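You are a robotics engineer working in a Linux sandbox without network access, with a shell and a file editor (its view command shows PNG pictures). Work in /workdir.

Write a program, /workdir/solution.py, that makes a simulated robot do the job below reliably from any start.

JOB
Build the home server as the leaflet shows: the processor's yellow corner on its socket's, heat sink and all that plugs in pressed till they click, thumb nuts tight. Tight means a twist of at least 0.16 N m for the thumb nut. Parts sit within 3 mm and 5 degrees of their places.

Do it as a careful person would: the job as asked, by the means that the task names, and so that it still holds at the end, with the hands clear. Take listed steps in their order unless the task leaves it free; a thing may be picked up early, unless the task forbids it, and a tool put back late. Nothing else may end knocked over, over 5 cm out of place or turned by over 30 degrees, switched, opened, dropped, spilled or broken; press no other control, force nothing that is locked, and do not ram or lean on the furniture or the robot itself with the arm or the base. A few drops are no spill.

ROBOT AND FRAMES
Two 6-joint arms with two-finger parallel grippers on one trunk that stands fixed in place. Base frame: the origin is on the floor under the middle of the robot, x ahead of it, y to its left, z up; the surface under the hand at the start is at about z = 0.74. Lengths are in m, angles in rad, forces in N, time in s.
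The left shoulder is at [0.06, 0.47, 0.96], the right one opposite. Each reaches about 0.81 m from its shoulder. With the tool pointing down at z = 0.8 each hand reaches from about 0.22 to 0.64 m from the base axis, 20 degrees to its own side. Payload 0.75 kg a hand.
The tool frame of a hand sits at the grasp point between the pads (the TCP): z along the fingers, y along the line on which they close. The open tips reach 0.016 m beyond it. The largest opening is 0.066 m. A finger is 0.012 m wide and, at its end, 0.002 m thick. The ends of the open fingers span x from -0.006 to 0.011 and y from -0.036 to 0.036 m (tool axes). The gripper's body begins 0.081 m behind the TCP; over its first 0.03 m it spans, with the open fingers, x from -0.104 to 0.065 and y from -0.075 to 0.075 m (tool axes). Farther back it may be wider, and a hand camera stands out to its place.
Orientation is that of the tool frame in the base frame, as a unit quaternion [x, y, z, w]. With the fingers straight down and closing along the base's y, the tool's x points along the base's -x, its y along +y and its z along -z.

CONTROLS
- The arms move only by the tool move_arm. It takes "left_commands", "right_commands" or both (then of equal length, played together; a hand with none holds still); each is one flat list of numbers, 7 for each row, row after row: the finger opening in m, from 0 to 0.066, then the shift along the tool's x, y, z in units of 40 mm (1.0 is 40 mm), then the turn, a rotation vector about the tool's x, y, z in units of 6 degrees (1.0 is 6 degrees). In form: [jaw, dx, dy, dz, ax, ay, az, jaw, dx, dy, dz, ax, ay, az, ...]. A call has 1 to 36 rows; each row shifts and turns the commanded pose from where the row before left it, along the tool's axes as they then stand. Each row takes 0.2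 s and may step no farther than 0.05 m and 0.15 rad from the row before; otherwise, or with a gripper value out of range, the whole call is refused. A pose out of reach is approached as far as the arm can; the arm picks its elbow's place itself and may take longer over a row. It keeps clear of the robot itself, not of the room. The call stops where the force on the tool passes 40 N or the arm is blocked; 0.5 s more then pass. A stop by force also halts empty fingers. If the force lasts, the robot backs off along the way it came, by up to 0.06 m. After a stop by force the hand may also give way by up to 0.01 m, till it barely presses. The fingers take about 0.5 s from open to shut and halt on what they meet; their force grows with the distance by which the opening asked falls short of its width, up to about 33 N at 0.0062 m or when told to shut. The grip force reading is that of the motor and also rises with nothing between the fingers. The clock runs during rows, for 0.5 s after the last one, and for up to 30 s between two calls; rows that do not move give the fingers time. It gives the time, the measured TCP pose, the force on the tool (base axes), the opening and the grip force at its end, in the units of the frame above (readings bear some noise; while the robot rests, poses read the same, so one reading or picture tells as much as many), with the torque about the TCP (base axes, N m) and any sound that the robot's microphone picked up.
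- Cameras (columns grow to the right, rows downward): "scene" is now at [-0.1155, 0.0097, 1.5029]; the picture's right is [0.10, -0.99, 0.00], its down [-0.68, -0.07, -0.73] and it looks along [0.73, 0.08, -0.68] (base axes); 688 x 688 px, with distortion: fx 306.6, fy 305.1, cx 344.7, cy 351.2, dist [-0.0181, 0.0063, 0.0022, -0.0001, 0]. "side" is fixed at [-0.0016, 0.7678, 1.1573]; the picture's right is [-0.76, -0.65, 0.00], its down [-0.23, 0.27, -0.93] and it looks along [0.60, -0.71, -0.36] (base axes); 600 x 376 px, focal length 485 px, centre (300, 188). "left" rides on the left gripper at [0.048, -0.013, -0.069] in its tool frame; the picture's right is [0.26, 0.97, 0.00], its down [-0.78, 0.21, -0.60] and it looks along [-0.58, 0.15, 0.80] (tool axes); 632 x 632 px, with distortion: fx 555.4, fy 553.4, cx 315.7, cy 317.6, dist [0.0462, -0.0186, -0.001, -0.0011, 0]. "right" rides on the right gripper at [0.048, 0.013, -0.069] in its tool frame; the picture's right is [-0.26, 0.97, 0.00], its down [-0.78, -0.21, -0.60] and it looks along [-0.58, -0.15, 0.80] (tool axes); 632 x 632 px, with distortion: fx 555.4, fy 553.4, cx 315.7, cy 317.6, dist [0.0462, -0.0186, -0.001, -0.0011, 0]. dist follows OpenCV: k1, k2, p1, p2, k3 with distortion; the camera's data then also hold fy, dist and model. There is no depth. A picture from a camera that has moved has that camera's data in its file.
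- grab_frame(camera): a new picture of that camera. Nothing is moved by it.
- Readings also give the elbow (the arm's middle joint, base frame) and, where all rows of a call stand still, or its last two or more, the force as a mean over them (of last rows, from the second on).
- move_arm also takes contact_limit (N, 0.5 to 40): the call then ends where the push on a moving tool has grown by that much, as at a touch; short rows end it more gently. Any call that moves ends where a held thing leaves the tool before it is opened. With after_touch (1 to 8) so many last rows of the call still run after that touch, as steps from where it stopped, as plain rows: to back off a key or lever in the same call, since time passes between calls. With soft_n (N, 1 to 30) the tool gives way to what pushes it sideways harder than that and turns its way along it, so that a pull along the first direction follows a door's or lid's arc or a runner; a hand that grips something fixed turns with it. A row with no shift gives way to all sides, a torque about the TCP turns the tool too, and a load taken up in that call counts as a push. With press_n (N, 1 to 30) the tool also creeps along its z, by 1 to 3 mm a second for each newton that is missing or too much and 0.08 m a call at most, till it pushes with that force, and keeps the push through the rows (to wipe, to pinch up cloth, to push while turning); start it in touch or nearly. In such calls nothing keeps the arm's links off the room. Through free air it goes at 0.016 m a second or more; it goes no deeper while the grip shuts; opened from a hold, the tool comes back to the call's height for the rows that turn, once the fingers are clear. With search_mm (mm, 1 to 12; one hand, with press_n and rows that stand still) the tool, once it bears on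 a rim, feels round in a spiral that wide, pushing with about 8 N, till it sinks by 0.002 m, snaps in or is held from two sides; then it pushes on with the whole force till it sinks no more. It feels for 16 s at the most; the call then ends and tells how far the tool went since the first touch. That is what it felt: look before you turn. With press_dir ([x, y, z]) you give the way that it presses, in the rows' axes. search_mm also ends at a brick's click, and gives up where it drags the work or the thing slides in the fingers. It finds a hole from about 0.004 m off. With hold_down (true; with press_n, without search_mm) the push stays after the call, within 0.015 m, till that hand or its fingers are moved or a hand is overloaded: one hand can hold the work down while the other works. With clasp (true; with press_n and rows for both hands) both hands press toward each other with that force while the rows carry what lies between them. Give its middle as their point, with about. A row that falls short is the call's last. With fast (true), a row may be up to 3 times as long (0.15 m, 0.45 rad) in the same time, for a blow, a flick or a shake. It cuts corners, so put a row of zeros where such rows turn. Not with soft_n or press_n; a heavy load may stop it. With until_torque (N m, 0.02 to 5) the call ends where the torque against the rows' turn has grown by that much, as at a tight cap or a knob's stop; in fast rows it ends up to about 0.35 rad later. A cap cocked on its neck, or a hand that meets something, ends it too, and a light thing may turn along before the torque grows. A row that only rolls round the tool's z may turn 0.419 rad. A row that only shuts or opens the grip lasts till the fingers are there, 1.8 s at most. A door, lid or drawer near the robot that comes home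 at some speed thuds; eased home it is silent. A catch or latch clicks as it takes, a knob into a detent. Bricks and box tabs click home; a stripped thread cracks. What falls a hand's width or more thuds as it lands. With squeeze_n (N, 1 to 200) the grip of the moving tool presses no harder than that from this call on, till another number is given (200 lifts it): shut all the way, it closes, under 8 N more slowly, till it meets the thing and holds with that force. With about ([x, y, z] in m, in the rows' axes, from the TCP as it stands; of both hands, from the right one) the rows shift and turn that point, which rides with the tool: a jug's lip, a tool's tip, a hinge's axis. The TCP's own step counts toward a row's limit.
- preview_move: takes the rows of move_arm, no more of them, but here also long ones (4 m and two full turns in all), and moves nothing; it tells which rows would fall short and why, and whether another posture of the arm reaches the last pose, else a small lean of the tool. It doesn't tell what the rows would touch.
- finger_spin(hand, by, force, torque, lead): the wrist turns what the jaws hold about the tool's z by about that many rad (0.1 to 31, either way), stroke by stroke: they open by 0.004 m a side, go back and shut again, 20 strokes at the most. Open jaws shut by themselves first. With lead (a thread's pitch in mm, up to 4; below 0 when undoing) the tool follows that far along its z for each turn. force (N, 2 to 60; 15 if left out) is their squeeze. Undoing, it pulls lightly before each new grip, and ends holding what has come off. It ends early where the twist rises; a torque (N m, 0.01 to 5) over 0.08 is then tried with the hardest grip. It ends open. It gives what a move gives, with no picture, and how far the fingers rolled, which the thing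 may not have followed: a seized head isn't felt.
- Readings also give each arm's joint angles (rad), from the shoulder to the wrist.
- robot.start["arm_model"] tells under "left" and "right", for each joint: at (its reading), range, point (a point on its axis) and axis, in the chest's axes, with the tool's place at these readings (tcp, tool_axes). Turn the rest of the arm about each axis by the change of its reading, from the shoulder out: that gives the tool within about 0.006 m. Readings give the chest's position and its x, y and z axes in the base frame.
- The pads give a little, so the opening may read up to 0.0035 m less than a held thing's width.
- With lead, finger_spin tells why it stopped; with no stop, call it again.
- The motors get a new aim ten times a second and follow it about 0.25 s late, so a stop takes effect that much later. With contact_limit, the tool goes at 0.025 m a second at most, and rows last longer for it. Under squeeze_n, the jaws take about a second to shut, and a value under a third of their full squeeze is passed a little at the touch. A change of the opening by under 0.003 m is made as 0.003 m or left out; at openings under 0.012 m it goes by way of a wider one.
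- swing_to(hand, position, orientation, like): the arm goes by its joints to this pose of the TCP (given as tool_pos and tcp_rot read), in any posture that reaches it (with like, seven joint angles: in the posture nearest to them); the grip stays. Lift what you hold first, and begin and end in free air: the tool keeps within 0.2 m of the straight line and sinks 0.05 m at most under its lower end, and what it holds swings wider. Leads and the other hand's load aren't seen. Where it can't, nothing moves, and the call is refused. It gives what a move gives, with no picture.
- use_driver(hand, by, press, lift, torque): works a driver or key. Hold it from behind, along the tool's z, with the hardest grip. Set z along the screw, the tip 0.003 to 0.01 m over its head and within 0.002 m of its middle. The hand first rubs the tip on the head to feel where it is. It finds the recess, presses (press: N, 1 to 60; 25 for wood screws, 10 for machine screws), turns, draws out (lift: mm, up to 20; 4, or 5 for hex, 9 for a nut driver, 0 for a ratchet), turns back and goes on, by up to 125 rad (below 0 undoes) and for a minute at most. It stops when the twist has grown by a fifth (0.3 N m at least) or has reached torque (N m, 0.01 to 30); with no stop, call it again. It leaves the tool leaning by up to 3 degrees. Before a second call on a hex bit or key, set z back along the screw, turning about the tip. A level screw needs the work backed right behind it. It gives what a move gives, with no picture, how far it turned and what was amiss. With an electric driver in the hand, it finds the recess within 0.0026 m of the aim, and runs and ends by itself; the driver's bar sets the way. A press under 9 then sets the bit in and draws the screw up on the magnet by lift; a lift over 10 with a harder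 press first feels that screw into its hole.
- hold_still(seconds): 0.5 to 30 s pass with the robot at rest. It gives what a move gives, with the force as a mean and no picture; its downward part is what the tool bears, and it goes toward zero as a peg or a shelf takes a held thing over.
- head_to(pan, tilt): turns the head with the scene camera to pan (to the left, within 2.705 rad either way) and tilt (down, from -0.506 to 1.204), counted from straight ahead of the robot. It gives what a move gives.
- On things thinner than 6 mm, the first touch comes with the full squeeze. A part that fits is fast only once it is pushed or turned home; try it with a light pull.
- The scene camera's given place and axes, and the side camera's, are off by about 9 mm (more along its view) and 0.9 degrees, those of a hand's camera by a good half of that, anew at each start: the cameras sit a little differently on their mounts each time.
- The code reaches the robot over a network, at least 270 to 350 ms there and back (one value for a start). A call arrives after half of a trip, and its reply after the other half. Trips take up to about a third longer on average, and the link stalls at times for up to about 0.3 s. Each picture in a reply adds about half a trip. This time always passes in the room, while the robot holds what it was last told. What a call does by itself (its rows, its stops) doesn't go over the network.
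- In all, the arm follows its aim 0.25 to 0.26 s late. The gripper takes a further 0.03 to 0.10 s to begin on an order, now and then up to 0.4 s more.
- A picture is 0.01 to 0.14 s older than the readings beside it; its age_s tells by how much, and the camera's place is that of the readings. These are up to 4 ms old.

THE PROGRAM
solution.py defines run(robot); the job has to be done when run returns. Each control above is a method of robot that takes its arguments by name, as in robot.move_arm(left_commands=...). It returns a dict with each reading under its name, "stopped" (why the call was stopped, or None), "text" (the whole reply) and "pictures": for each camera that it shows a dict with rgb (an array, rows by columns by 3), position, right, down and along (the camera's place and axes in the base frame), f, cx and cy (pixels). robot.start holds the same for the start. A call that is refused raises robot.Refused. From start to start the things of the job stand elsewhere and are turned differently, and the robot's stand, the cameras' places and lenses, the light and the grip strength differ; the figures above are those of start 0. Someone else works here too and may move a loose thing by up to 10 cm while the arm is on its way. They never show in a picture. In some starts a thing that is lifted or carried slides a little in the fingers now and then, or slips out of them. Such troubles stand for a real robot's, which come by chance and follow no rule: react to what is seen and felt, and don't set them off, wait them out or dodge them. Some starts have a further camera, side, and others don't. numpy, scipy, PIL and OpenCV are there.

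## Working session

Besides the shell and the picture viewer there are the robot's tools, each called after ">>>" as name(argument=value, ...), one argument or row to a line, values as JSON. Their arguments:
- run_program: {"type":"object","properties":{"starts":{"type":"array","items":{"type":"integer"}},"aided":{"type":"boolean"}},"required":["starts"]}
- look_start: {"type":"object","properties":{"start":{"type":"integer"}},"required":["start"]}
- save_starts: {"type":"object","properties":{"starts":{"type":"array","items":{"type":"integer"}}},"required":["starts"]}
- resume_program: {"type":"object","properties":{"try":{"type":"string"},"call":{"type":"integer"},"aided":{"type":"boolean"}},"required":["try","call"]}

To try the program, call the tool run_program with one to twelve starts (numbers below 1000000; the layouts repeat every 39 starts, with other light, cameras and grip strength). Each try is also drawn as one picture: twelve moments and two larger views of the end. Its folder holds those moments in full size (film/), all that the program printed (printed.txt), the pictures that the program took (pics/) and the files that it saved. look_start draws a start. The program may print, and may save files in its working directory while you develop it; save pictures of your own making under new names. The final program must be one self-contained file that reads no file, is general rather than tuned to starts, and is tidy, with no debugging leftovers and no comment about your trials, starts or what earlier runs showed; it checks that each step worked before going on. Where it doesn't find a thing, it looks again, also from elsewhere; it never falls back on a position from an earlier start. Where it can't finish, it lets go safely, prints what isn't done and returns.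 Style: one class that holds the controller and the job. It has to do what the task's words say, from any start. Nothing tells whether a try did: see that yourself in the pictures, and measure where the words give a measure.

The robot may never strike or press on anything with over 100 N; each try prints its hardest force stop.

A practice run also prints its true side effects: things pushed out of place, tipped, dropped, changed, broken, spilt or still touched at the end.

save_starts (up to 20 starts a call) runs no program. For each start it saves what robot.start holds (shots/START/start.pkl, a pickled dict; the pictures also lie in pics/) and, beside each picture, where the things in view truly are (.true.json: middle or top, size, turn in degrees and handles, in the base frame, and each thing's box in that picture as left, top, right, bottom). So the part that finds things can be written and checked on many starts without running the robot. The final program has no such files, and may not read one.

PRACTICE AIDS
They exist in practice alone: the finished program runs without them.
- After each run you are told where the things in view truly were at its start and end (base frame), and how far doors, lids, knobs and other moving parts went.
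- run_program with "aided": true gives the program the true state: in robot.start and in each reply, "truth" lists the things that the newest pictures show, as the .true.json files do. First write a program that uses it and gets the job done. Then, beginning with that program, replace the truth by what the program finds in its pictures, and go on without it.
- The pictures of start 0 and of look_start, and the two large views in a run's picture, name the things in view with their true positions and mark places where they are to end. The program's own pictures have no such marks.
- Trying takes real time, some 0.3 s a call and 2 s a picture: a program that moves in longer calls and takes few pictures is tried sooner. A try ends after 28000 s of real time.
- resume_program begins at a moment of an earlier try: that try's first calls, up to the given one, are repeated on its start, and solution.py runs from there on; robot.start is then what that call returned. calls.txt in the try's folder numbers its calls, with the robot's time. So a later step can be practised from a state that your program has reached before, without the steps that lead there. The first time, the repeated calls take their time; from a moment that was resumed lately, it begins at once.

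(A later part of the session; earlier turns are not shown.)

```bash
cd /workdir && cat src/40_vision.py
```

```text
# ---------------------------------------------------------------- seeing

def camera_pose(pic):
    u, _, vt = np.linalg.svd(np.c_[pic["right"], pic["down"], pic["along"]])
    return frame(pic["position"], u @ vt)


def pixels(pic, points):
    """Where points, given in the camera's frame, show in its picture."""
    depth = np.maximum(points[..., 2], 1e-3)
    x, y = np.clip(points[..., 0] / depth, -2, 2), np.clip(points[..., 1] / depth, -2, 2)
    k1, k2, p1, p2, k3 = pic.get("dist", np.zeros(5))
    r2 = np.minimum(x * x + y * y, 2.5)
    gain = 1 + r2 * (k1 + r2 * (k2 + r2 * k3))
    u = x * gain + 2 * p1 * x * y + p2 * (r2 + 2 * x * x)
    v = y * gain + p1 * (r2 + 2 * y * y) + 2 * p2 * x * y
    return np.stack([pic["f"] * u + pic["cx"], pic.get("fy", pic["f"]) * v + pic["cy"]], -1)


def sight_lines(pic, uv):
    lens = np.array([[pic["f"], 0, pic["cx"]], [0, pic.get("fy", pic["f"]), pic["cy"]], [0, 0, 1]])
    flat = cv2.undistortPoints(np.asarray(uv, float).reshape(-1, 1, 2), lens,
                               np.asarray(pic.get("dist", np.zeros(5)), float)).reshape(-1, 2)
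    return np.c_[flat, np.ones(len(flat))]


def finger_mask(pic, eye, gap):
    """Is 1 where the fingers show in a hand's picture; eye is the camera's pose in the tool's frame."""
    mask = np.zeros(pic["rgb"].shape[:2], np.uint8)
    for sign, sections in itertools.product(SIGNS, (FINGER[:2], FINGER[1:])):
        corners = [(x, sign * (gap / MM / 2 + t), z) for z, *sizes in sections for x in sizes[:2] for t in sizes[2:]]
        corners = carry(inv(eye), np.array(corners) * MM)
        share = np.linspace(0, 1, 9)[:, None, None, None]
        points = (corners[:, None] * share + corners * (1 - share)).reshape(-1, 3)
        points = points[points[:, 2] > 0.003]
        cv2.fillConvexPoly(mask, cv2.convexHull(pixels(pic, points).astype(np.int32)), 1)
    return mask


def solid(blocks, spacing=2.5):
    """A rigid model of boxes and upright rods, with points along the edges that are to be matched."""
    low, high = bounds(blocks)
    model = {"low": low, "high": high, "round": np.array([b["round"] for b in blocks]),
             "colour": np.array([b["colour"] for b in blocks], float),
             "trust": np.array([b["trust"] for b in blocks], float), "shade": np.array([b["shade"] for b in blocks]),
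             "spacing": spacing}
    size = (model["high"] - model["low"]) / MM
    which, share, along = [], [], []
    for k in np.flatnonzero(model["trust"] > 0):
        if model["round"][k]:
            count = max(10, int(np.pi * size[k, 0] / spacing))
            a = np.arange(count) * 2 * np.pi / count
            for level in (0, 1):
                which.append(np.full(count, k))
                share.append(np.c_[0.5 + 0.5 * np.cos(a), 0.5 + 0.5 * np.sin(a), np.full(count, level)])
                along.append(np.c_[-np.sin(a), np.cos(a), np.zeros(count)])
            continue
        for axis in range(3):
            count = int(size[k, axis] / spacing / (1 + size[k, axis] / 150) + 0.4)
            for corner in ((0, 0), (0, 1), (1, 0), (1, 1)) if count else ():
                row = np.insert(np.tile(np.array(corner, float), (count, 1)), axis,
                                (np.arange(count) + 0.5) / count, 1)
                which.append(np.full(count, k))
                share.append(row)
                along.append(np.tile(np.eye(3)[axis], (count, 1)))
    model["edges"] = [np.concatenate(part) for part in (which, share, along)] if which else None
    return model


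def trace(scene, lines):
    """Depth and colour of what the sight lines meet first; scene lists (model, its pose in the camera)."""
    depth = np.full(len(lines), np.inf)
    colour = np.tile(np.array(TABLE, float), (len(lines), 1))
    for model, pose in scene:
        eye = inv(pose)[:3, 3].astype(np.float32)
        way = (lines @ pose[:3, :3]).astype(np.float32)
        way[np.abs(way) < 1e-7] = 1e-7
        ends = (np.stack([model["low"].min(0), model["high"].max(0)])[:, None] - eye) / way
        some = np.flatnonzero(ends.min(0).max(1) < ends.max(0).min(1))
        if not len(some):
            continue
        way = way[some]
        low, high = (model["low"] - eye).astype(np.float32), (model["high"] - eye).astype(np.float32)
        enter, leave = [], []
        for axis in range(3):
            a, b = low[:, axis] / way[:, axis, None], high[:, axis] / way[:, axis, None]
            enter.append(np.minimum(a, b))
            leave.append(np.maximum(a, b))
        side_in, side_out = np.maximum(enter[0], enter[1]), np.minimum(leave[0], leave[1])
        rods = model["round"]
        if rods.any():
            middle, radius = (low[rods, :2] + high[rods, :2]) / 2, (high[rods, 0] - low[rods, 0]) / 2
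            square = (way[:, :2] ** 2).sum(1)[:, None]
            miss = way[:, :1] * middle[:, 1] - way[:, 1:2] * middle[:, 0]
            room = radius ** 2 * square - miss ** 2
            half, nearest = np.sqrt(np.maximum(room, 0)) / square, way[:, :2] @ middle.T / square
            side_in[:, rods], side_out[:, rods] = np.where(room > 0, nearest - half, np.inf), nearest + half
        first = np.maximum(side_in, enter[2])
        first[(first >= np.minimum(side_out, leave[2])) | (first < 0.005)] = np.inf
        k = first.argmin(1)
        rows = np.arange(len(k))
        front = first[rows, k] < depth[some]
        from_above = (enter[2][rows, k] >= side_in[rows, k]) & (way[:, 2] < 0)
        depth[some[front]] = first[rows, k][front]
        paint = model["colour"][k] * np.where(from_above, 1.0, model["shade"][k])[:, None]
        colour[some[front]] = np.where(paint < 1, paint * colour[some], paint)[front]
    return depth, colour


def outline(pic, model, pose, others=(), most=900):
    """The model's edge points that should show, each with its normal and the colour step across it."""
    which, share, along = model["edges"]
    eye = inv(pose)[:3, 3]
    for k in np.flatnonzero(model["round"] & (model["trust"] > 0)):
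        size = model["high"][k] - model["low"][k]
        count = int(size[2] / MM / model["spacing"] / 1.5)
        away = eye[:2] - (model["low"][k, :2] + size[:2] / 2)
        if count and norm(away) > size[0]:
            for side in (-1, 1):
                a = np.arctan2(away[1], away[0]) + side * np.arccos(size[0] / 2 / norm(away))
                rim = np.tile([0.5 + 0.5 * np.cos(a), 0.5 + 0.5 * np.sin(a)], (count, 1))
                which = np.r_[which, np.full(count, k)]
                share = np.r_[share, np.c_[rim, (np.arange(count) + 0.5) / count]]
                along = np.r_[along, np.tile([0.0, 0.0, 1.0], (count, 1))]
    points = model["low"][which] + share * (model["high"] - model["low"])[which]
    seen = carry(pose, points)
    uv = pixels(pic, seen)
    height, width = pic["rgb"].shape[:2]
    keep = (seen[:, 2] > 0.02) & (uv > 4).all(1) & (uv[:, 0] < width - 5) & (uv[:, 1] < height - 5)
    if "hidden" in pic:
        at = np.clip(uv.astype(int), 0, [width - 1, height - 1])
        keep &= pic["hidden"][at[:, 1], at[:, 0]] == 0
    keep = np.flatnonzero(keep)
    if len(keep) > 3 * most:
        keep = keep[np.random.default_rng(0).permutation(len(keep))[:3 * most]]
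    which, share, points, seen, uv = which[keep], share[keep], points[keep], seen[keep], uv[keep]
    step = pixels(pic, seen + 1e-4 * along[keep] @ pose[:3, :3].T) - uv
    normal = np.c_[step[:, 1], -step[:, 0]] / np.maximum(np.linalg.norm(step, axis=1), 1e-9)[:, None]
    line, aside = seen / seen[:, 2:], np.c_[normal / pic["f"], np.zeros(len(uv))]
    scene = [*others, (model, pose)]
    depth, colour = trace(scene, np.r_[line - 1.3 * aside, line + 1.3 * aside])
    depth, colour = depth.reshape(2, -1), colour.reshape(2, -1, 3)
    gap = (depth - seen[:, 2]) / seen[:, 2]
    change = colour[1] - colour[0]
    shiny = np.isnan(change[:, 0])
    strength = np.where(shiny, 60, np.linalg.norm(np.nan_to_num(change), axis=1))
    free = trace(scene, line)[0] > seen[:, 2] * 0.994
    good = np.flatnonzero(free & (gap.min(0) > -0.03) & (np.abs(gap).min(0) < 0.05) & (strength > 15))
    weight = model["trust"][which] * np.minimum(strength / 60, 1) * np.where(share[:, 2] == 1, 1, 0.5)
    return {"points": points[good], "normal": normal[good], "uv": uv[good], "shiny": shiny[good],
            "change": np.nan_to_num(change[good]) / strength[good, None], "weight": weight[good],
            "line": 27 * which[good] + ((share[good] > 0.01).astype(int) + (share[good] > 0.99)) @ [9, 3, 1]}


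def smooth(pic, blur):
    """The picture, blurred and brought to a common brightness."""
    key = ("smooth", blur)
    if key not in pic:
        image = cv2.GaussianBlur(pic["rgb"].astype(np.float32), (0, 0), blur)
        pic[key] = image * (170 / max(float(np.percentile(image[::8, ::8], 92)), 40))
    return pic[key]


def edge_response(steps, edges):
    """How well colour steps (edges by places by 3) agree with those that the model expects."""
    size = np.linalg.norm(steps, axis=-1)
    agree = (steps * edges["change"][:, None]).sum(-1)
    agree = agree - 0.4 * np.sqrt(np.maximum(size ** 2 - agree ** 2, 0))
    return np.maximum(np.where(edges["shiny"][:, None], 0.8 * size, agree), 0)


def candidates(pic, edges, reach, blur):
    """Offsets along each normal at which the picture has a fitting edge, and their worth (0 to 1)."""
    ticks = np.arange(-reach - 2, reach + 3, dtype=np.float32)
    at = (edges["uv"][:, None] + ticks[None, :, None] * edges["normal"][:, None]).astype(np.float32)
    tangent = (edges["normal"][:, None, ::-1] * [1, -1]).astype(np.float32)
    image = smooth(pic, blur)
    values = sum(cv2.remap(image, at + k * tangent, None, cv2.INTER_LINEAR, borderMode=cv2.BORDER_REPLICATE)
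                 for k in (-1.5, 0, 1.5)) / 3
    response = edge_response((values[:, 2:] - values[:, :-2]) / 2, edges)
    before, here, after = response[:, :-2], response[:, 1:-1], response[:, 2:]
    peak = (here > before) & (here >= after)
    offset = ticks[2:-2] + np.where(peak, (after - before) / np.maximum(4 * here - 2 * before - 2 * after, 1e-6), 0)
    return offset, peak * here ** 2 / (here ** 2 + (4.0 / max(blur, 1)) ** 2)


def pixel_rates(pic, pose, edges):
    """How far each edge point moves along its normal for a small twist of the model in its own frame."""
    seen = carry(pose, edges["points"])
    n = edges["normal"] * pic["f"] / seen[:, 2:]
    push = np.c_[n, -(n * seen[:, :2]).sum(1) / seen[:, 2]] @ pose[:3, :3]
    return np.c_[push, np.cross(edges["points"], push)]


def fit(pic, model, guess, doubt, others=(), reaches=(8, 4, 2), start=None):
    """Draws a model onto the picture's edges, from start or from the guess, whose errors have the covariance doubt.

    The points of one edge share that edge's error, so a long edge counts little more than a short one.
    Gives the pose in the camera, the information that the picture holds on it, and the share of edges found."""
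    pose, belief = guess if start is None else start, np.linalg.inv(doubt)
    found = {"pose": pose, "info": np.zeros((6, 6)), "share": 0.0, "count": 0}
    for reach in reaches:
        edges = outline(pic, model, pose, others)
        if len(edges["uv"]) < 8:
            return found
        offset, worth = candidates(pic, edges, reach + 1, 0.8 if reach < 6 else 1.3)
        rates = pixel_rates(pic, pose, edges)
        drift, move = untwist(inv(guess) @ pose), np.zeros(6)
        shared = 0.25 ** 2 + (0.15 * MM * pic["f"] / carry(pose, edges["points"])[:, 2]) ** 2
        for spread in np.geomspace(max(reach / 2, 0.7), max(reach / 6, 0.6), 6):
            near = worth * np.exp(-0.5 * ((offset - (rates @ move)[:, None]) / spread) ** 2)
            total = near.sum(1)
            aim = (near * offset).sum(1) / np.maximum(total, 1e-9)
            weight = edges["weight"] * total / (total + 0.25) / (1.5 * spread) ** 2
            weight /= 1 + shared * np.bincount(edges["line"], weight)[edges["line"]]
            info = rates.T @ (weight[:, None] * rates)
            move = np.linalg.solve(info + belief, rates.T @ (weight * aim) - belief @ drift)
        pose = pose @ twist(move)
        hit = (worth * (np.abs(offset - (rates @ move)[:, None]) < 1.2)).max(1)
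        found = {"pose": pose, "info": info, "count": float(hit @ edges["weight"]), "edges": edges, "hit": hit,
                 "share": float(hit @ edges["weight"] / edges["weight"].sum())}
    return found


def gradients(pic, blur):
    key = ("gradients", blur)
    if key not in pic:
        image = smooth(pic, blur)
        pic[key] = np.stack([cv2.Sobel(image, -1, *order, ksize=3) / 8 for order in ((1, 0), (0, 1))], 2)
    return pic[key]


def sample(edges, count):
    few = np.random.default_rng(1).permutation(len(edges["uv"]))[:count]
    return {key: value[few] for key, value in edges.items()}


def agreement(pic, edges, uv, blur):
    """The share of edges found with the edge points put at uv (edges by guesses by 2), for each guess."""
    height, width = pic["rgb"].shape[:2]
    at = np.clip(np.rint(uv).astype(np.int32), 0, [width - 1, height - 1])
    both = gradients(pic, blur)[at[..., 1], at[..., 0]]
    normal = edges["normal"].astype(np.float32)[:, None, :, None]
    across = both[:, :, 0] * normal[:, :, 0] + both[:, :, 1] * normal[:, :, 1]
    lengthwise = both[:, :, 0] * normal[:, :, 1] - both[:, :, 1] * normal[:, :, 0]
    response = np.maximum(edge_response(across, edges) - 0.7 * np.linalg.norm(lengthwise, axis=-1), 0)
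    return edges["weight"] @ (response / (response + 8.0 / blur)) / edges["weight"].sum()


def seek(pic, model, pose, doubt, others=(), tries=2500, keep=3):
    """Like fit, for a guess that may be many pixels off: tries poses drawn from the doubt and fits the best."""
    edges = outline(pic, model, pose, others)
    if len(edges["uv"]) < 8:
        return fit(pic, model, pose, doubt, others)
    random, edges = np.random.default_rng(1), sample(edges, 140)
    root = np.linalg.cholesky(doubt)
    base = pixels(pic, carry(pose, edges["points"]))
    rates = np.stack([pixels(pic, carry(pose @ twist(0.05 * column), edges["points"])) - base
                      for column in root.T], 1) / 0.05
    spread = np.sqrt((rates ** 2).sum(1).mean())
    if spread < 2.5:
        return fit(pic, model, pose, doubt, others)
    draws, shrink = random.standard_normal((tries, 6)) * 1.15, 1.0
    draws[0] = 0
    for blur in [b for b in (6.0, 3.5) if b < spread / 2.5] + [2.0]:
        score = agreement(pic, edges, base[:, None] + np.einsum("gk,ekc->egc", draws, rates), blur)
        best = draws[np.argsort(0.002 * (draws ** 2).sum(1) - score)[:25]]
        shrink = min(shrink * 0.6, 1.5 * blur / spread)
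        draws = np.repeat(best, tries // 50, 0) + shrink * random.standard_normal((25 * (tries // 50), 6))
        draws[:25] = best
    starts = []
    for draw in best:
        if len(starts) < keep and all(np.abs(np.einsum("k,ekc->ec", draw - s, rates)).mean() > 2.5 for s in starts):
            starts.append(draw)
    fits = [fit(pic, model, pose, doubt, others, (8, 3), pose @ twist(root @ draw)) for draw in starts]
    winner = max(fits, key=lambda found: found["share"])
    return fit(pic, model, pose, doubt, others, (3, 2), winner["pose"])


def scan(pic, model, camera, around, radius, swing, keep=4):
    """The likeliest poses of a thing that stands within radius of the pose around, turned by up to swing."""
    size = norm(model["high"].max(0)[:2] - model["low"].min(0)[:2]) / 2
    scale = pic["f"] / norm(carry(camera, around[:3, 3]))
    blur = round(max(size * scale / 20, radius * scale / 40, 2.5), 1)
    step = 1.4 * blur / scale
    poses = [around @ frame(axes=rot("z", yaw))
             for yaw in np.linspace(-swing, swing, 2 * int(swing * size / step / 1.3 + 1) + 1)]
    for level, count, most in ((1, int(radius / step), 8 * keep), (2, 3, keep)):
        shifts = np.array([(x, y, 0) for x, y in itertools.product(range(-count, count + 1), repeat=2)
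                           if np.hypot(x, y) <= count]) @ around[:3, :3].T * step / level
        options = []
        for pose in poses:
            edges = sample(outline(pic, model, camera @ pose, most=150 * level), 130 * level)
            if len(edges["uv"]) >= 8:
                seen = carry(camera @ pose, edges["points"])[:, None] + shifts @ camera[:3, :3].T
                score = agreement(pic, edges, pixels(pic, seen.astype(np.float32)), blur / level)
                options += [(score[k], shifted(pose, shifts[k])) for k in np.argsort(-score)[:5]]
        best = []
        for _, pose in sorted(options, key=lambda option: -option[0]):
            if len(best) < most and all(norm(apart(pose, rival) * [1, 1, 1, 0, 0, size]) > 2 * step for rival in best):
                best.append(pose)
        poses = [pose @ frame(axes=rot("z", k * 0.6 * step / size)) for pose in best for k in (-1, 0, 1)]
    return best, step
```

```bash
cd /workdir && sed -n 1,330p src/50_class.py
```

```text
# ---------------------------------------------------------------- the controller and the job

STIFFNESS = np.array([43.0, 265.0, 227.0, 78.0, 37.0, 10.4])
SAG = np.array([0.0, -0.012, -0.006, 0.0, -0.008, 0.0])
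SLACK = np.array([0.008, 0.022, 0.016, 0.004, 0.0, 0.008])
STICKY = np.array([True] * 3 + [False] * 3)
LIFTING = np.array([False, True, True, False, False, False])
FICKLE = np.array([0.002, 0.004, 0.004])
STEADY = np.array([0.0006, 0.0008, 0.001, 0.002, 0.002, 0.002])
OPEN, NUT_OPENING = 0.066, 0.037
PINCH = np.array([0.003, 0, 0.008])
TIGHT = 0.21
PLUGS = ("heat sink", "card", "stick")
REACH = {"tube": 0.738, "cover": 0.66, "nut": 0.572}
PLAINLY = {"cover": 0.55, "tube": 0.4, "nut": 0.4, "heat sink": 0.4, "processor": 0.4}


class Trouble(Exception):
    """A step did not work out."""


class ServerBuilder:
    """Keeps a joint estimate of the arms' errors and of all the things' poses, and does the job by it."""

    def __init__(self, robot):
        self.robot = robot
        start = robot.start
        self.chain = {side: chain_of(start["arm_model"][side], np.array(start["chest position"])) for side in SIDES}
        self.angles, self.gap, self.force = {}, {}, {}
        self.note(start)
        self.trend = {side: np.zeros(6) for side in SIDES}
        self.slack = {side: SLACK.copy() for side in SIDES}
        self.sag = {side: SAG.copy() for side in SIDES}
        self.asked = dict(self.angles)
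        self.aim = {side: self.angles[side] + SAG for side in SIDES}
        self.jaw = {side: OPEN for side in SIDES}
        self.held = {side: None for side in SIDES}
        self.mounts = {side: [inv(self.tool_read(side)) @ camera_pose(start["pictures"][side])] for side in SIDES}
        names = [f"{side} {what}" for side in SIDES for what in ("joints", "play", "camera")]
        names += ["scene camera", *SHAPES]
        self.index = {name: slice(6 * k, 6 * k + 6) for k, name in enumerate(names)}
        self.cov = np.zeros((6 * len(names), 6 * len(names)))
        self.value, self.parent = {}, {}
        for side in SIDES:
            self.believe(f"{side} joints", np.zeros(6), np.eye(6) * (1.8 * DEG) ** 2)
            self.believe(f"{side} play", np.zeros(6), np.eye(6) * 0.0006 ** 2)
            self.believe(f"{side} camera", self.mounts[side][0], spread_of((5, 5, 5, 0.6, 0.6, 0.6)), side)
        self.nested, self.fitted, self.confirmed = set(), set(), set()
        self.cache, self.bound, self.home = {}, {}, {}
        self.stand = skin(STAND, 15)
        self.table_edge = None
        self.heard, self.misses = "", 0

    # ------------------------------------------------------------ what is known

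    def believe(self, name, value, doubt, parent=None):
        """Starts anew on one entry of the estimate."""
        at = self.index[name]
        self.value[name], self.parent[name] = value, parent
        self.cov[at, :] = self.cov[:, at] = 0
        self.cov[at, at] = doubt

    def loosen(self, name, doubt):
        self.cov[self.index[name], self.index[name]] += doubt

    def true_angles(self, side):
        return self.angles[side] + self.value[f"{side} joints"] + self.value[f"{side} play"]

    def tool_read(self, side):
        return forward(self.chain[side], self.angles[side])

    def where(self, name):
        """The pose of a hand, a camera or a thing in the base frame."""
        if name is None:
            return np.eye(4)
        if name in SIDES:
            return forward(self.chain[name], self.true_angles(name))
        return self.where(self.parent[name]) @ self.value[name]

    def rates(self, name):
        """How that pose twists, in its own frame, with the estimate's errors."""
        rates = np.zeros((6, len(self.cov)))
        if name in SIDES:
            own = np.kron(np.eye(2), self.where(name)[:3, :3].T) @ jacobian(self.chain[name], self.true_angles(name))
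            rates[:, self.index[f"{name} joints"]] = rates[:, self.index[f"{name} play"]] = own
        elif name is not None:
            rates = adjoint(inv(self.value[name])) @ self.rates(self.parent[name])
            rates[:, self.index[name]] += np.eye(6)
        return rates

    def relative(self, name, base):
        pose = inv(self.where(base)) @ self.where(name)
        return pose, self.rates(name) - adjoint(inv(pose)) @ self.rates(base)

    def rests_on(self, name, parent, doubt):
        """Notes that a thing, where it now is, has passed to another support."""
        pose, rates = self.relative(name, parent)
        at, shared = self.index[name], rates @ self.cov
        self.cov[at, :], self.cov[:, at] = shared, shared.T
        self.cov[at, at] = shared @ rates.T + doubt
        self.value[name], self.parent[name] = pose, parent
        self.nested.discard(name)

    def things(self):
        return [name for name in SHAPES if name in self.value]

    def model(self, name):
        """A thing's edge model, with the parts that sit in their places on it."""
        riders = tuple((part, part in self.fitted) for part in PARTS
                       if part in self.nested and self.parent[part] == name)
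        if (name, riders) not in self.cache:
            blocks = list(SHAPES[name])
            for part, fitted in riders:
                blocks += moved(SHAPES[part], PARTS[part]["seat" if fitted else "home"])
            self.cache[name, riders] = solid(blocks, 1.2 if name in PARTS else 2.5)
        return self.cache[name, riders]

    def obstacles(self, ignore=()):
        """Points on all the things that stand about."""
        clouds = [self.stand]
        for name in self.things():
            if name not in ignore and self.parent[name] not in SIDES:
                if name not in self.cache:
                    self.cache[name] = skin(SHAPES[name])
                clouds.append(carry(self.where(name), self.cache[name]))
        return np.concatenate(clouds)

    # ------------------------------------------------------------ looking

    def look(self, camera):
        pic = dict(self.robot.grab_frame(camera=camera)["pictures"][camera])
        pic["camera"] = f"{camera} camera"
        if camera == "scene":
            if pic["camera"] in self.value:
                self.believe(pic["camera"], self.value[pic["camera"]], spread_of((2, 2, 3, 0.15, 0.15, 0.15)))
            else:
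                self.believe(pic["camera"], camera_pose(pic), spread_of((7, 7, 12, 0.8, 0.8, 0.8)))
            return pic
        self.mounts[camera].append(inv(self.tool_read(camera)) @ camera_pose(pic))
        first = self.mounts[camera][0]
        mount = first @ twist(np.median([untwist(inv(first) @ later) for later in self.mounts[camera]], 0))
        self.angles[camera] = self.refined(camera, (camera_pose(pic) @ inv(mount))[:3, 3])
        blur = self.cov[self.index[pic["camera"]], self.index[pic["camera"]]][:3, :3].trace() ** 0.5
        size = 2 * int(7 + 3 * blur / MM) + 1
        pic["hidden"] = cv2.dilate(finger_mask(pic, self.value[pic["camera"]], self.gap[camera]),
                                   cv2.getStructuringElement(cv2.MORPH_ELLIPSE, (size, size)))
        return pic

    def surroundings(self, pic, name):
        """The models of all else that may hide a thing or stand behind it, with their poses in the camera."""
        camera = inv(self.where(pic["camera"]))
        others = [(self.model(thing), camera @ self.where(thing)) for thing in self.things()
                  if thing not in (name, "clear cover") and thing not in self.nested]
        if name in self.nested:
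            self.nested.remove(name)
            others = self.surroundings(pic, name)
            self.nested.add(name)
            return others
        return others + [(solid(hand_blocks(side, self.gap[side])), camera @ self.where(side))
                         for side in SIDES if pic["camera"] != f"{side} camera"]

    def match(self, pic, name, extra=0.0):
        """Fits a thing's model to a picture, starting from the estimate; extra widens the search."""
        pose, rates = self.relative(name, pic["camera"])
        doubt = rates @ self.cov @ rates.T + spread_of((0.12, 0.12, 0.12, 0.04, 0.04, 0.04)) + extra
        found = seek(pic, self.model(name), pose, doubt, self.surroundings(pic, name))
        return {**found, "name": name, "extra": extra, "doubt": doubt, "rates": rates,
                "move": untwist(inv(pose) @ found["pose"])}

    def accept(self, found):
        """Takes a fit into the estimate."""
        self.loosen(found["name"], found["extra"])
        belief = np.linalg.inv(found["doubt"])
        gain = self.cov @ found["rates"].T @ belief
        left = np.linalg.inv(belief + found["info"])
        self.cov -= gain @ (found["doubt"] - left) @ gain.T
        self.cov = (self.cov + self.cov.T) / 2
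        step = gain @ found["move"]
        for name, value in self.value.items():
            part = step[self.index[name]]
            self.value[name] = value @ twist(part) if value.ndim == 2 else value + part

    def see(self, pic, name, widths=(0.0,), least=0.4, enough=0.6):
        """Looks for a thing near where it is thought to be, ever more widely; gives the share of it found, or 0."""
        best = None
        for extra in widths:
            found = self.match(pic, name, extra)
            needed = least if best is None else best["share"] + 0.06 + 4 * norm((found["move"] - best["move"])[:3])
            if found["count"] >= 9 and found["share"] >= needed:
                best = found
                if found["share"] >= enough:
                    break
        if best is None:
            return 0.0
        self.accept(best)
        return best["share"]

    def hunt(self, pic, name, around, radius, least=0.4, swing=np.pi):
        """Searches a picture for a thing that stands within radius of a pose, turned by up to swing either way."""
        parent, before = self.parent[name], (self.value.get(name), self.cov.copy())
        guesses, step = scan(pic, self.model(name), inv(self.where(pic["camera"])), around, radius,
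                             min(swing, np.pi / len(turns_of(name))))
        taken = [self.where(twin)[:2, 3] for twin in self.things() if twin != name and kind_of(twin) == kind_of(name)]
        if name in PARTS:
            points, boxes = self.obstacles(ignore=(name,)), bounds(SHAPES[name])
            guesses = [guess for guess in guesses if room_around(boxes, raised(guess, 0.003), points) > -0.003]
        # The cover lies flat on its rails or, less likely, aslant on the tray's rim.
        stances = [(3, 1, 0) if name in PARTS else (1, 0.05, 0)]
        stances = [(1, 0.3, 0), (5, 4, 0.08)] if name == "clear cover" else stances
        best = {"worth": least}
        for guess, (height, lean, handicap) in itertools.product(guesses, stances):
            if all(norm(guess[:2, 3] - place) > 0.012 for place in taken):
                close = spread_of((step / MM / 2, step / MM / 2, height, lean, lean, 2))
                self.believe(name, inv(self.where(parent)) @ guess, close, parent)
                found = self.match(pic, name)
                if found["count"] >= 12 and found["share"] - handicap >= best["worth"]:
                    best = {**found, "worth": found["share"] - handicap, "guess": self.value[name], "close": close}
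        if "guess" not in best:
            self.value[name], self.cov = before
            if before[0] is None:
                del self.value[name]
            return False
        wide = spread_of((40, 40, 0, 0, 0, 15))
        self.believe(name, best["guess"], best["close"], parent)
        self.accept({**best, "extra": wide, "doubt": best["doubt"] + wide})
        self.nested.discard(name)
        return True

    def mark_agrees(self, pic):
        """Whether the processor's yellow corner shows where the estimate has it; if not, the estimate is turned."""
        name, turns = "processor", [frame(axes=rot("z", k * np.pi / 2)) for k in range(4)]
        pose = self.relative(name, pic["camera"])[0]
        uv = pixels(pic, np.array([[carry(pose @ turn, YELLOW_CORNER) for turn in turns]])).astype(np.float32)
        yellow = cv2.remap(smooth(pic, 1.5), uv, None, cv2.INTER_LINEAR)[0] @ (0.5, 0.5, -1)
        if yellow.argmax():
            self.believe(name, self.value[name] @ turns[yellow.argmax()], spread_of([1] * 6), self.parent[name])
            self.nested.discard(name)
        return yellow[0] - yellow[1:].max() > 20

    def locate(self, pic, name, least=0.4):
        """Looks for a thing where it was and, if it is not plainly there, wherever it may have been pushed to."""
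        plain = 0.38 if name == "chassis" and "clear cover" in self.fitted else 0.5
        share = self.see(pic, name, [spread_of((s, s, 0, 0, 0, s / 3)) for s in (0.5, 4)], least, plain)
        if share > plain:
            return True
        return self.hunt(pic, name, self.where(name), 0.11, max(share + 0.12, plain - 0.05), 30 * DEG) or share > 0

    # ------------------------------------------------------------ moving

    def refined(self, side, place):
        """The joint readings, which are coarse, mended to agree with the tool's place as read."""
        rates = jacobian(self.chain[side], self.angles[side])[:3]
        miss = place - self.tool_read(side)[:3, 3]
        return self.angles[side] + rates.T @ np.linalg.solve(rates @ rates.T + 0.04 ** 2 * np.eye(3), miss)

    def note(self, reply):
        for side in SIDES:
            self.angles[side] = np.array(reply[f"{side}_joint angles"])[JOINTS]
            self.angles[side] = self.refined(side, np.array(reply[f"{side}_tool_pos"]))
            self.gap[side] = reply[f"{side}_finger_gap"]
            self.force[side] = np.array(reply[f"{side}_force"])

    def call(self, control, **arguments):
        before = dict(self.angles)
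        reply = getattr(self.robot, control)(**arguments)
        self.note(reply)
        self.heard += str(reply.get("heard") or "")
        for side in SIDES:
            travel = norm(self.angles[side] - before[side])
            self.believe(f"{side} play", np.zeros(6), np.eye(6) * 0.0006 ** 2)
            self.loosen(f"{side} joints", np.eye(6) * min(travel, 1.0) * 0.0003 ** 2)
        return reply

    def solve(self, side, pose):
        """The readings at which the tool truly is at pose, or None."""
        angles = inverse(self.chain[side], pose)
        return None if angles is None else angles - self.value[f"{side} joints"]

    def play(self, aims, step=0.035, still=1, **options):
        """Leads the arms' commands through lists of joint angles, in rows of at most step (m)."""
        tracks = {side: [self.aim[side]] for side in aims}
        for stage in zip(*aims.values()):
            count = 1
            for side, aim in zip(aims, stage):
                span = tracks[side][-1] + np.linspace(0, 1, 4)[:, None] * (aim - tracks[side][-1])
                moves = [apart(b, a) for a, b in itertools.pairwise(forward(self.chain[side], q) for q in span)]
                longest = max(max(norm(move[:3]) / step, norm(move[3:]) / min(0.125, 6 * step)) for move in moves)
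                count = max(count, int(3 * longest) + 1)
            for side, aim in zip(aims, stage):
                tracks[side] += list(np.linspace(tracks[side][-1], aim, count + 1)[1:])
        rows = {}
        for side, track in tracks.items():
            track += track[-1:] * still
            poses = [forward(self.chain[side], angles) for angles in track]
            rows[side] = [np.r_[self.jaw[side], untwist(inv(a) @ b) / ([0.04] * 3 + [6 * DEG] * 3)]
                          for a, b in itertools.pairwise(poses)]
        total = len(rows[side])
        for first in range(0, total, 36):
            reply = self.call("move_arm", **options, **{f"{side}_commands": np.ravel(part[first:first + 36]).tolist()
                                                        for side, part in rows.items()})
            for side, track in tracks.items():
                self.aim[side] = track[min(first + 36, total)]
                if reply["stopped"]:
                    self.aim[side] = self.angles[side]
            if reply["stopped"]:
                break
        return reply

    def lead(self, side, angles):
        """By how much the commands must run ahead of the joints; the shoulder rubs more as the arm reaches out."""
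        reach = norm((forward(self.chain[side], angles)[:3, 3] - self.chain[side]["point"][1])[:2])
        return self.trend[side] * self.slack[side] / 2 * [1, 0.25 + reach / 0.6, 1, 1, 1, 1]

    def aims_for(self, side, postures):
        """Commands that bring the joints to these readings in turn, in spite of their friction."""
        aims, last = [], np.where(STICKY, self.angles[side], self.asked[side])
        for posture in postures:
            moving = np.abs(posture - last) > STEADY
            self.trend[side] = np.where(moving, np.sign(posture - last), self.trend[side])
            last = np.where(moving | ~STICKY, posture, last)
            aims.append(last + self.sag[side] + self.lead(side, last))
        self.asked[side] = last
        return aims

    def drive(self, side, path, free=True, **options):
        """Moves an arm through a list of readings; a move that is to be free of any touch teaches sag and friction."""
        before, trend = self.angles[side], self.trend[side]
        stopped = self.play({side: self.aims_for(side, path)}, **options)["stopped"]
        if free and stopped:
            raise Trouble(f"the {side} hand was stopped on its way")
```

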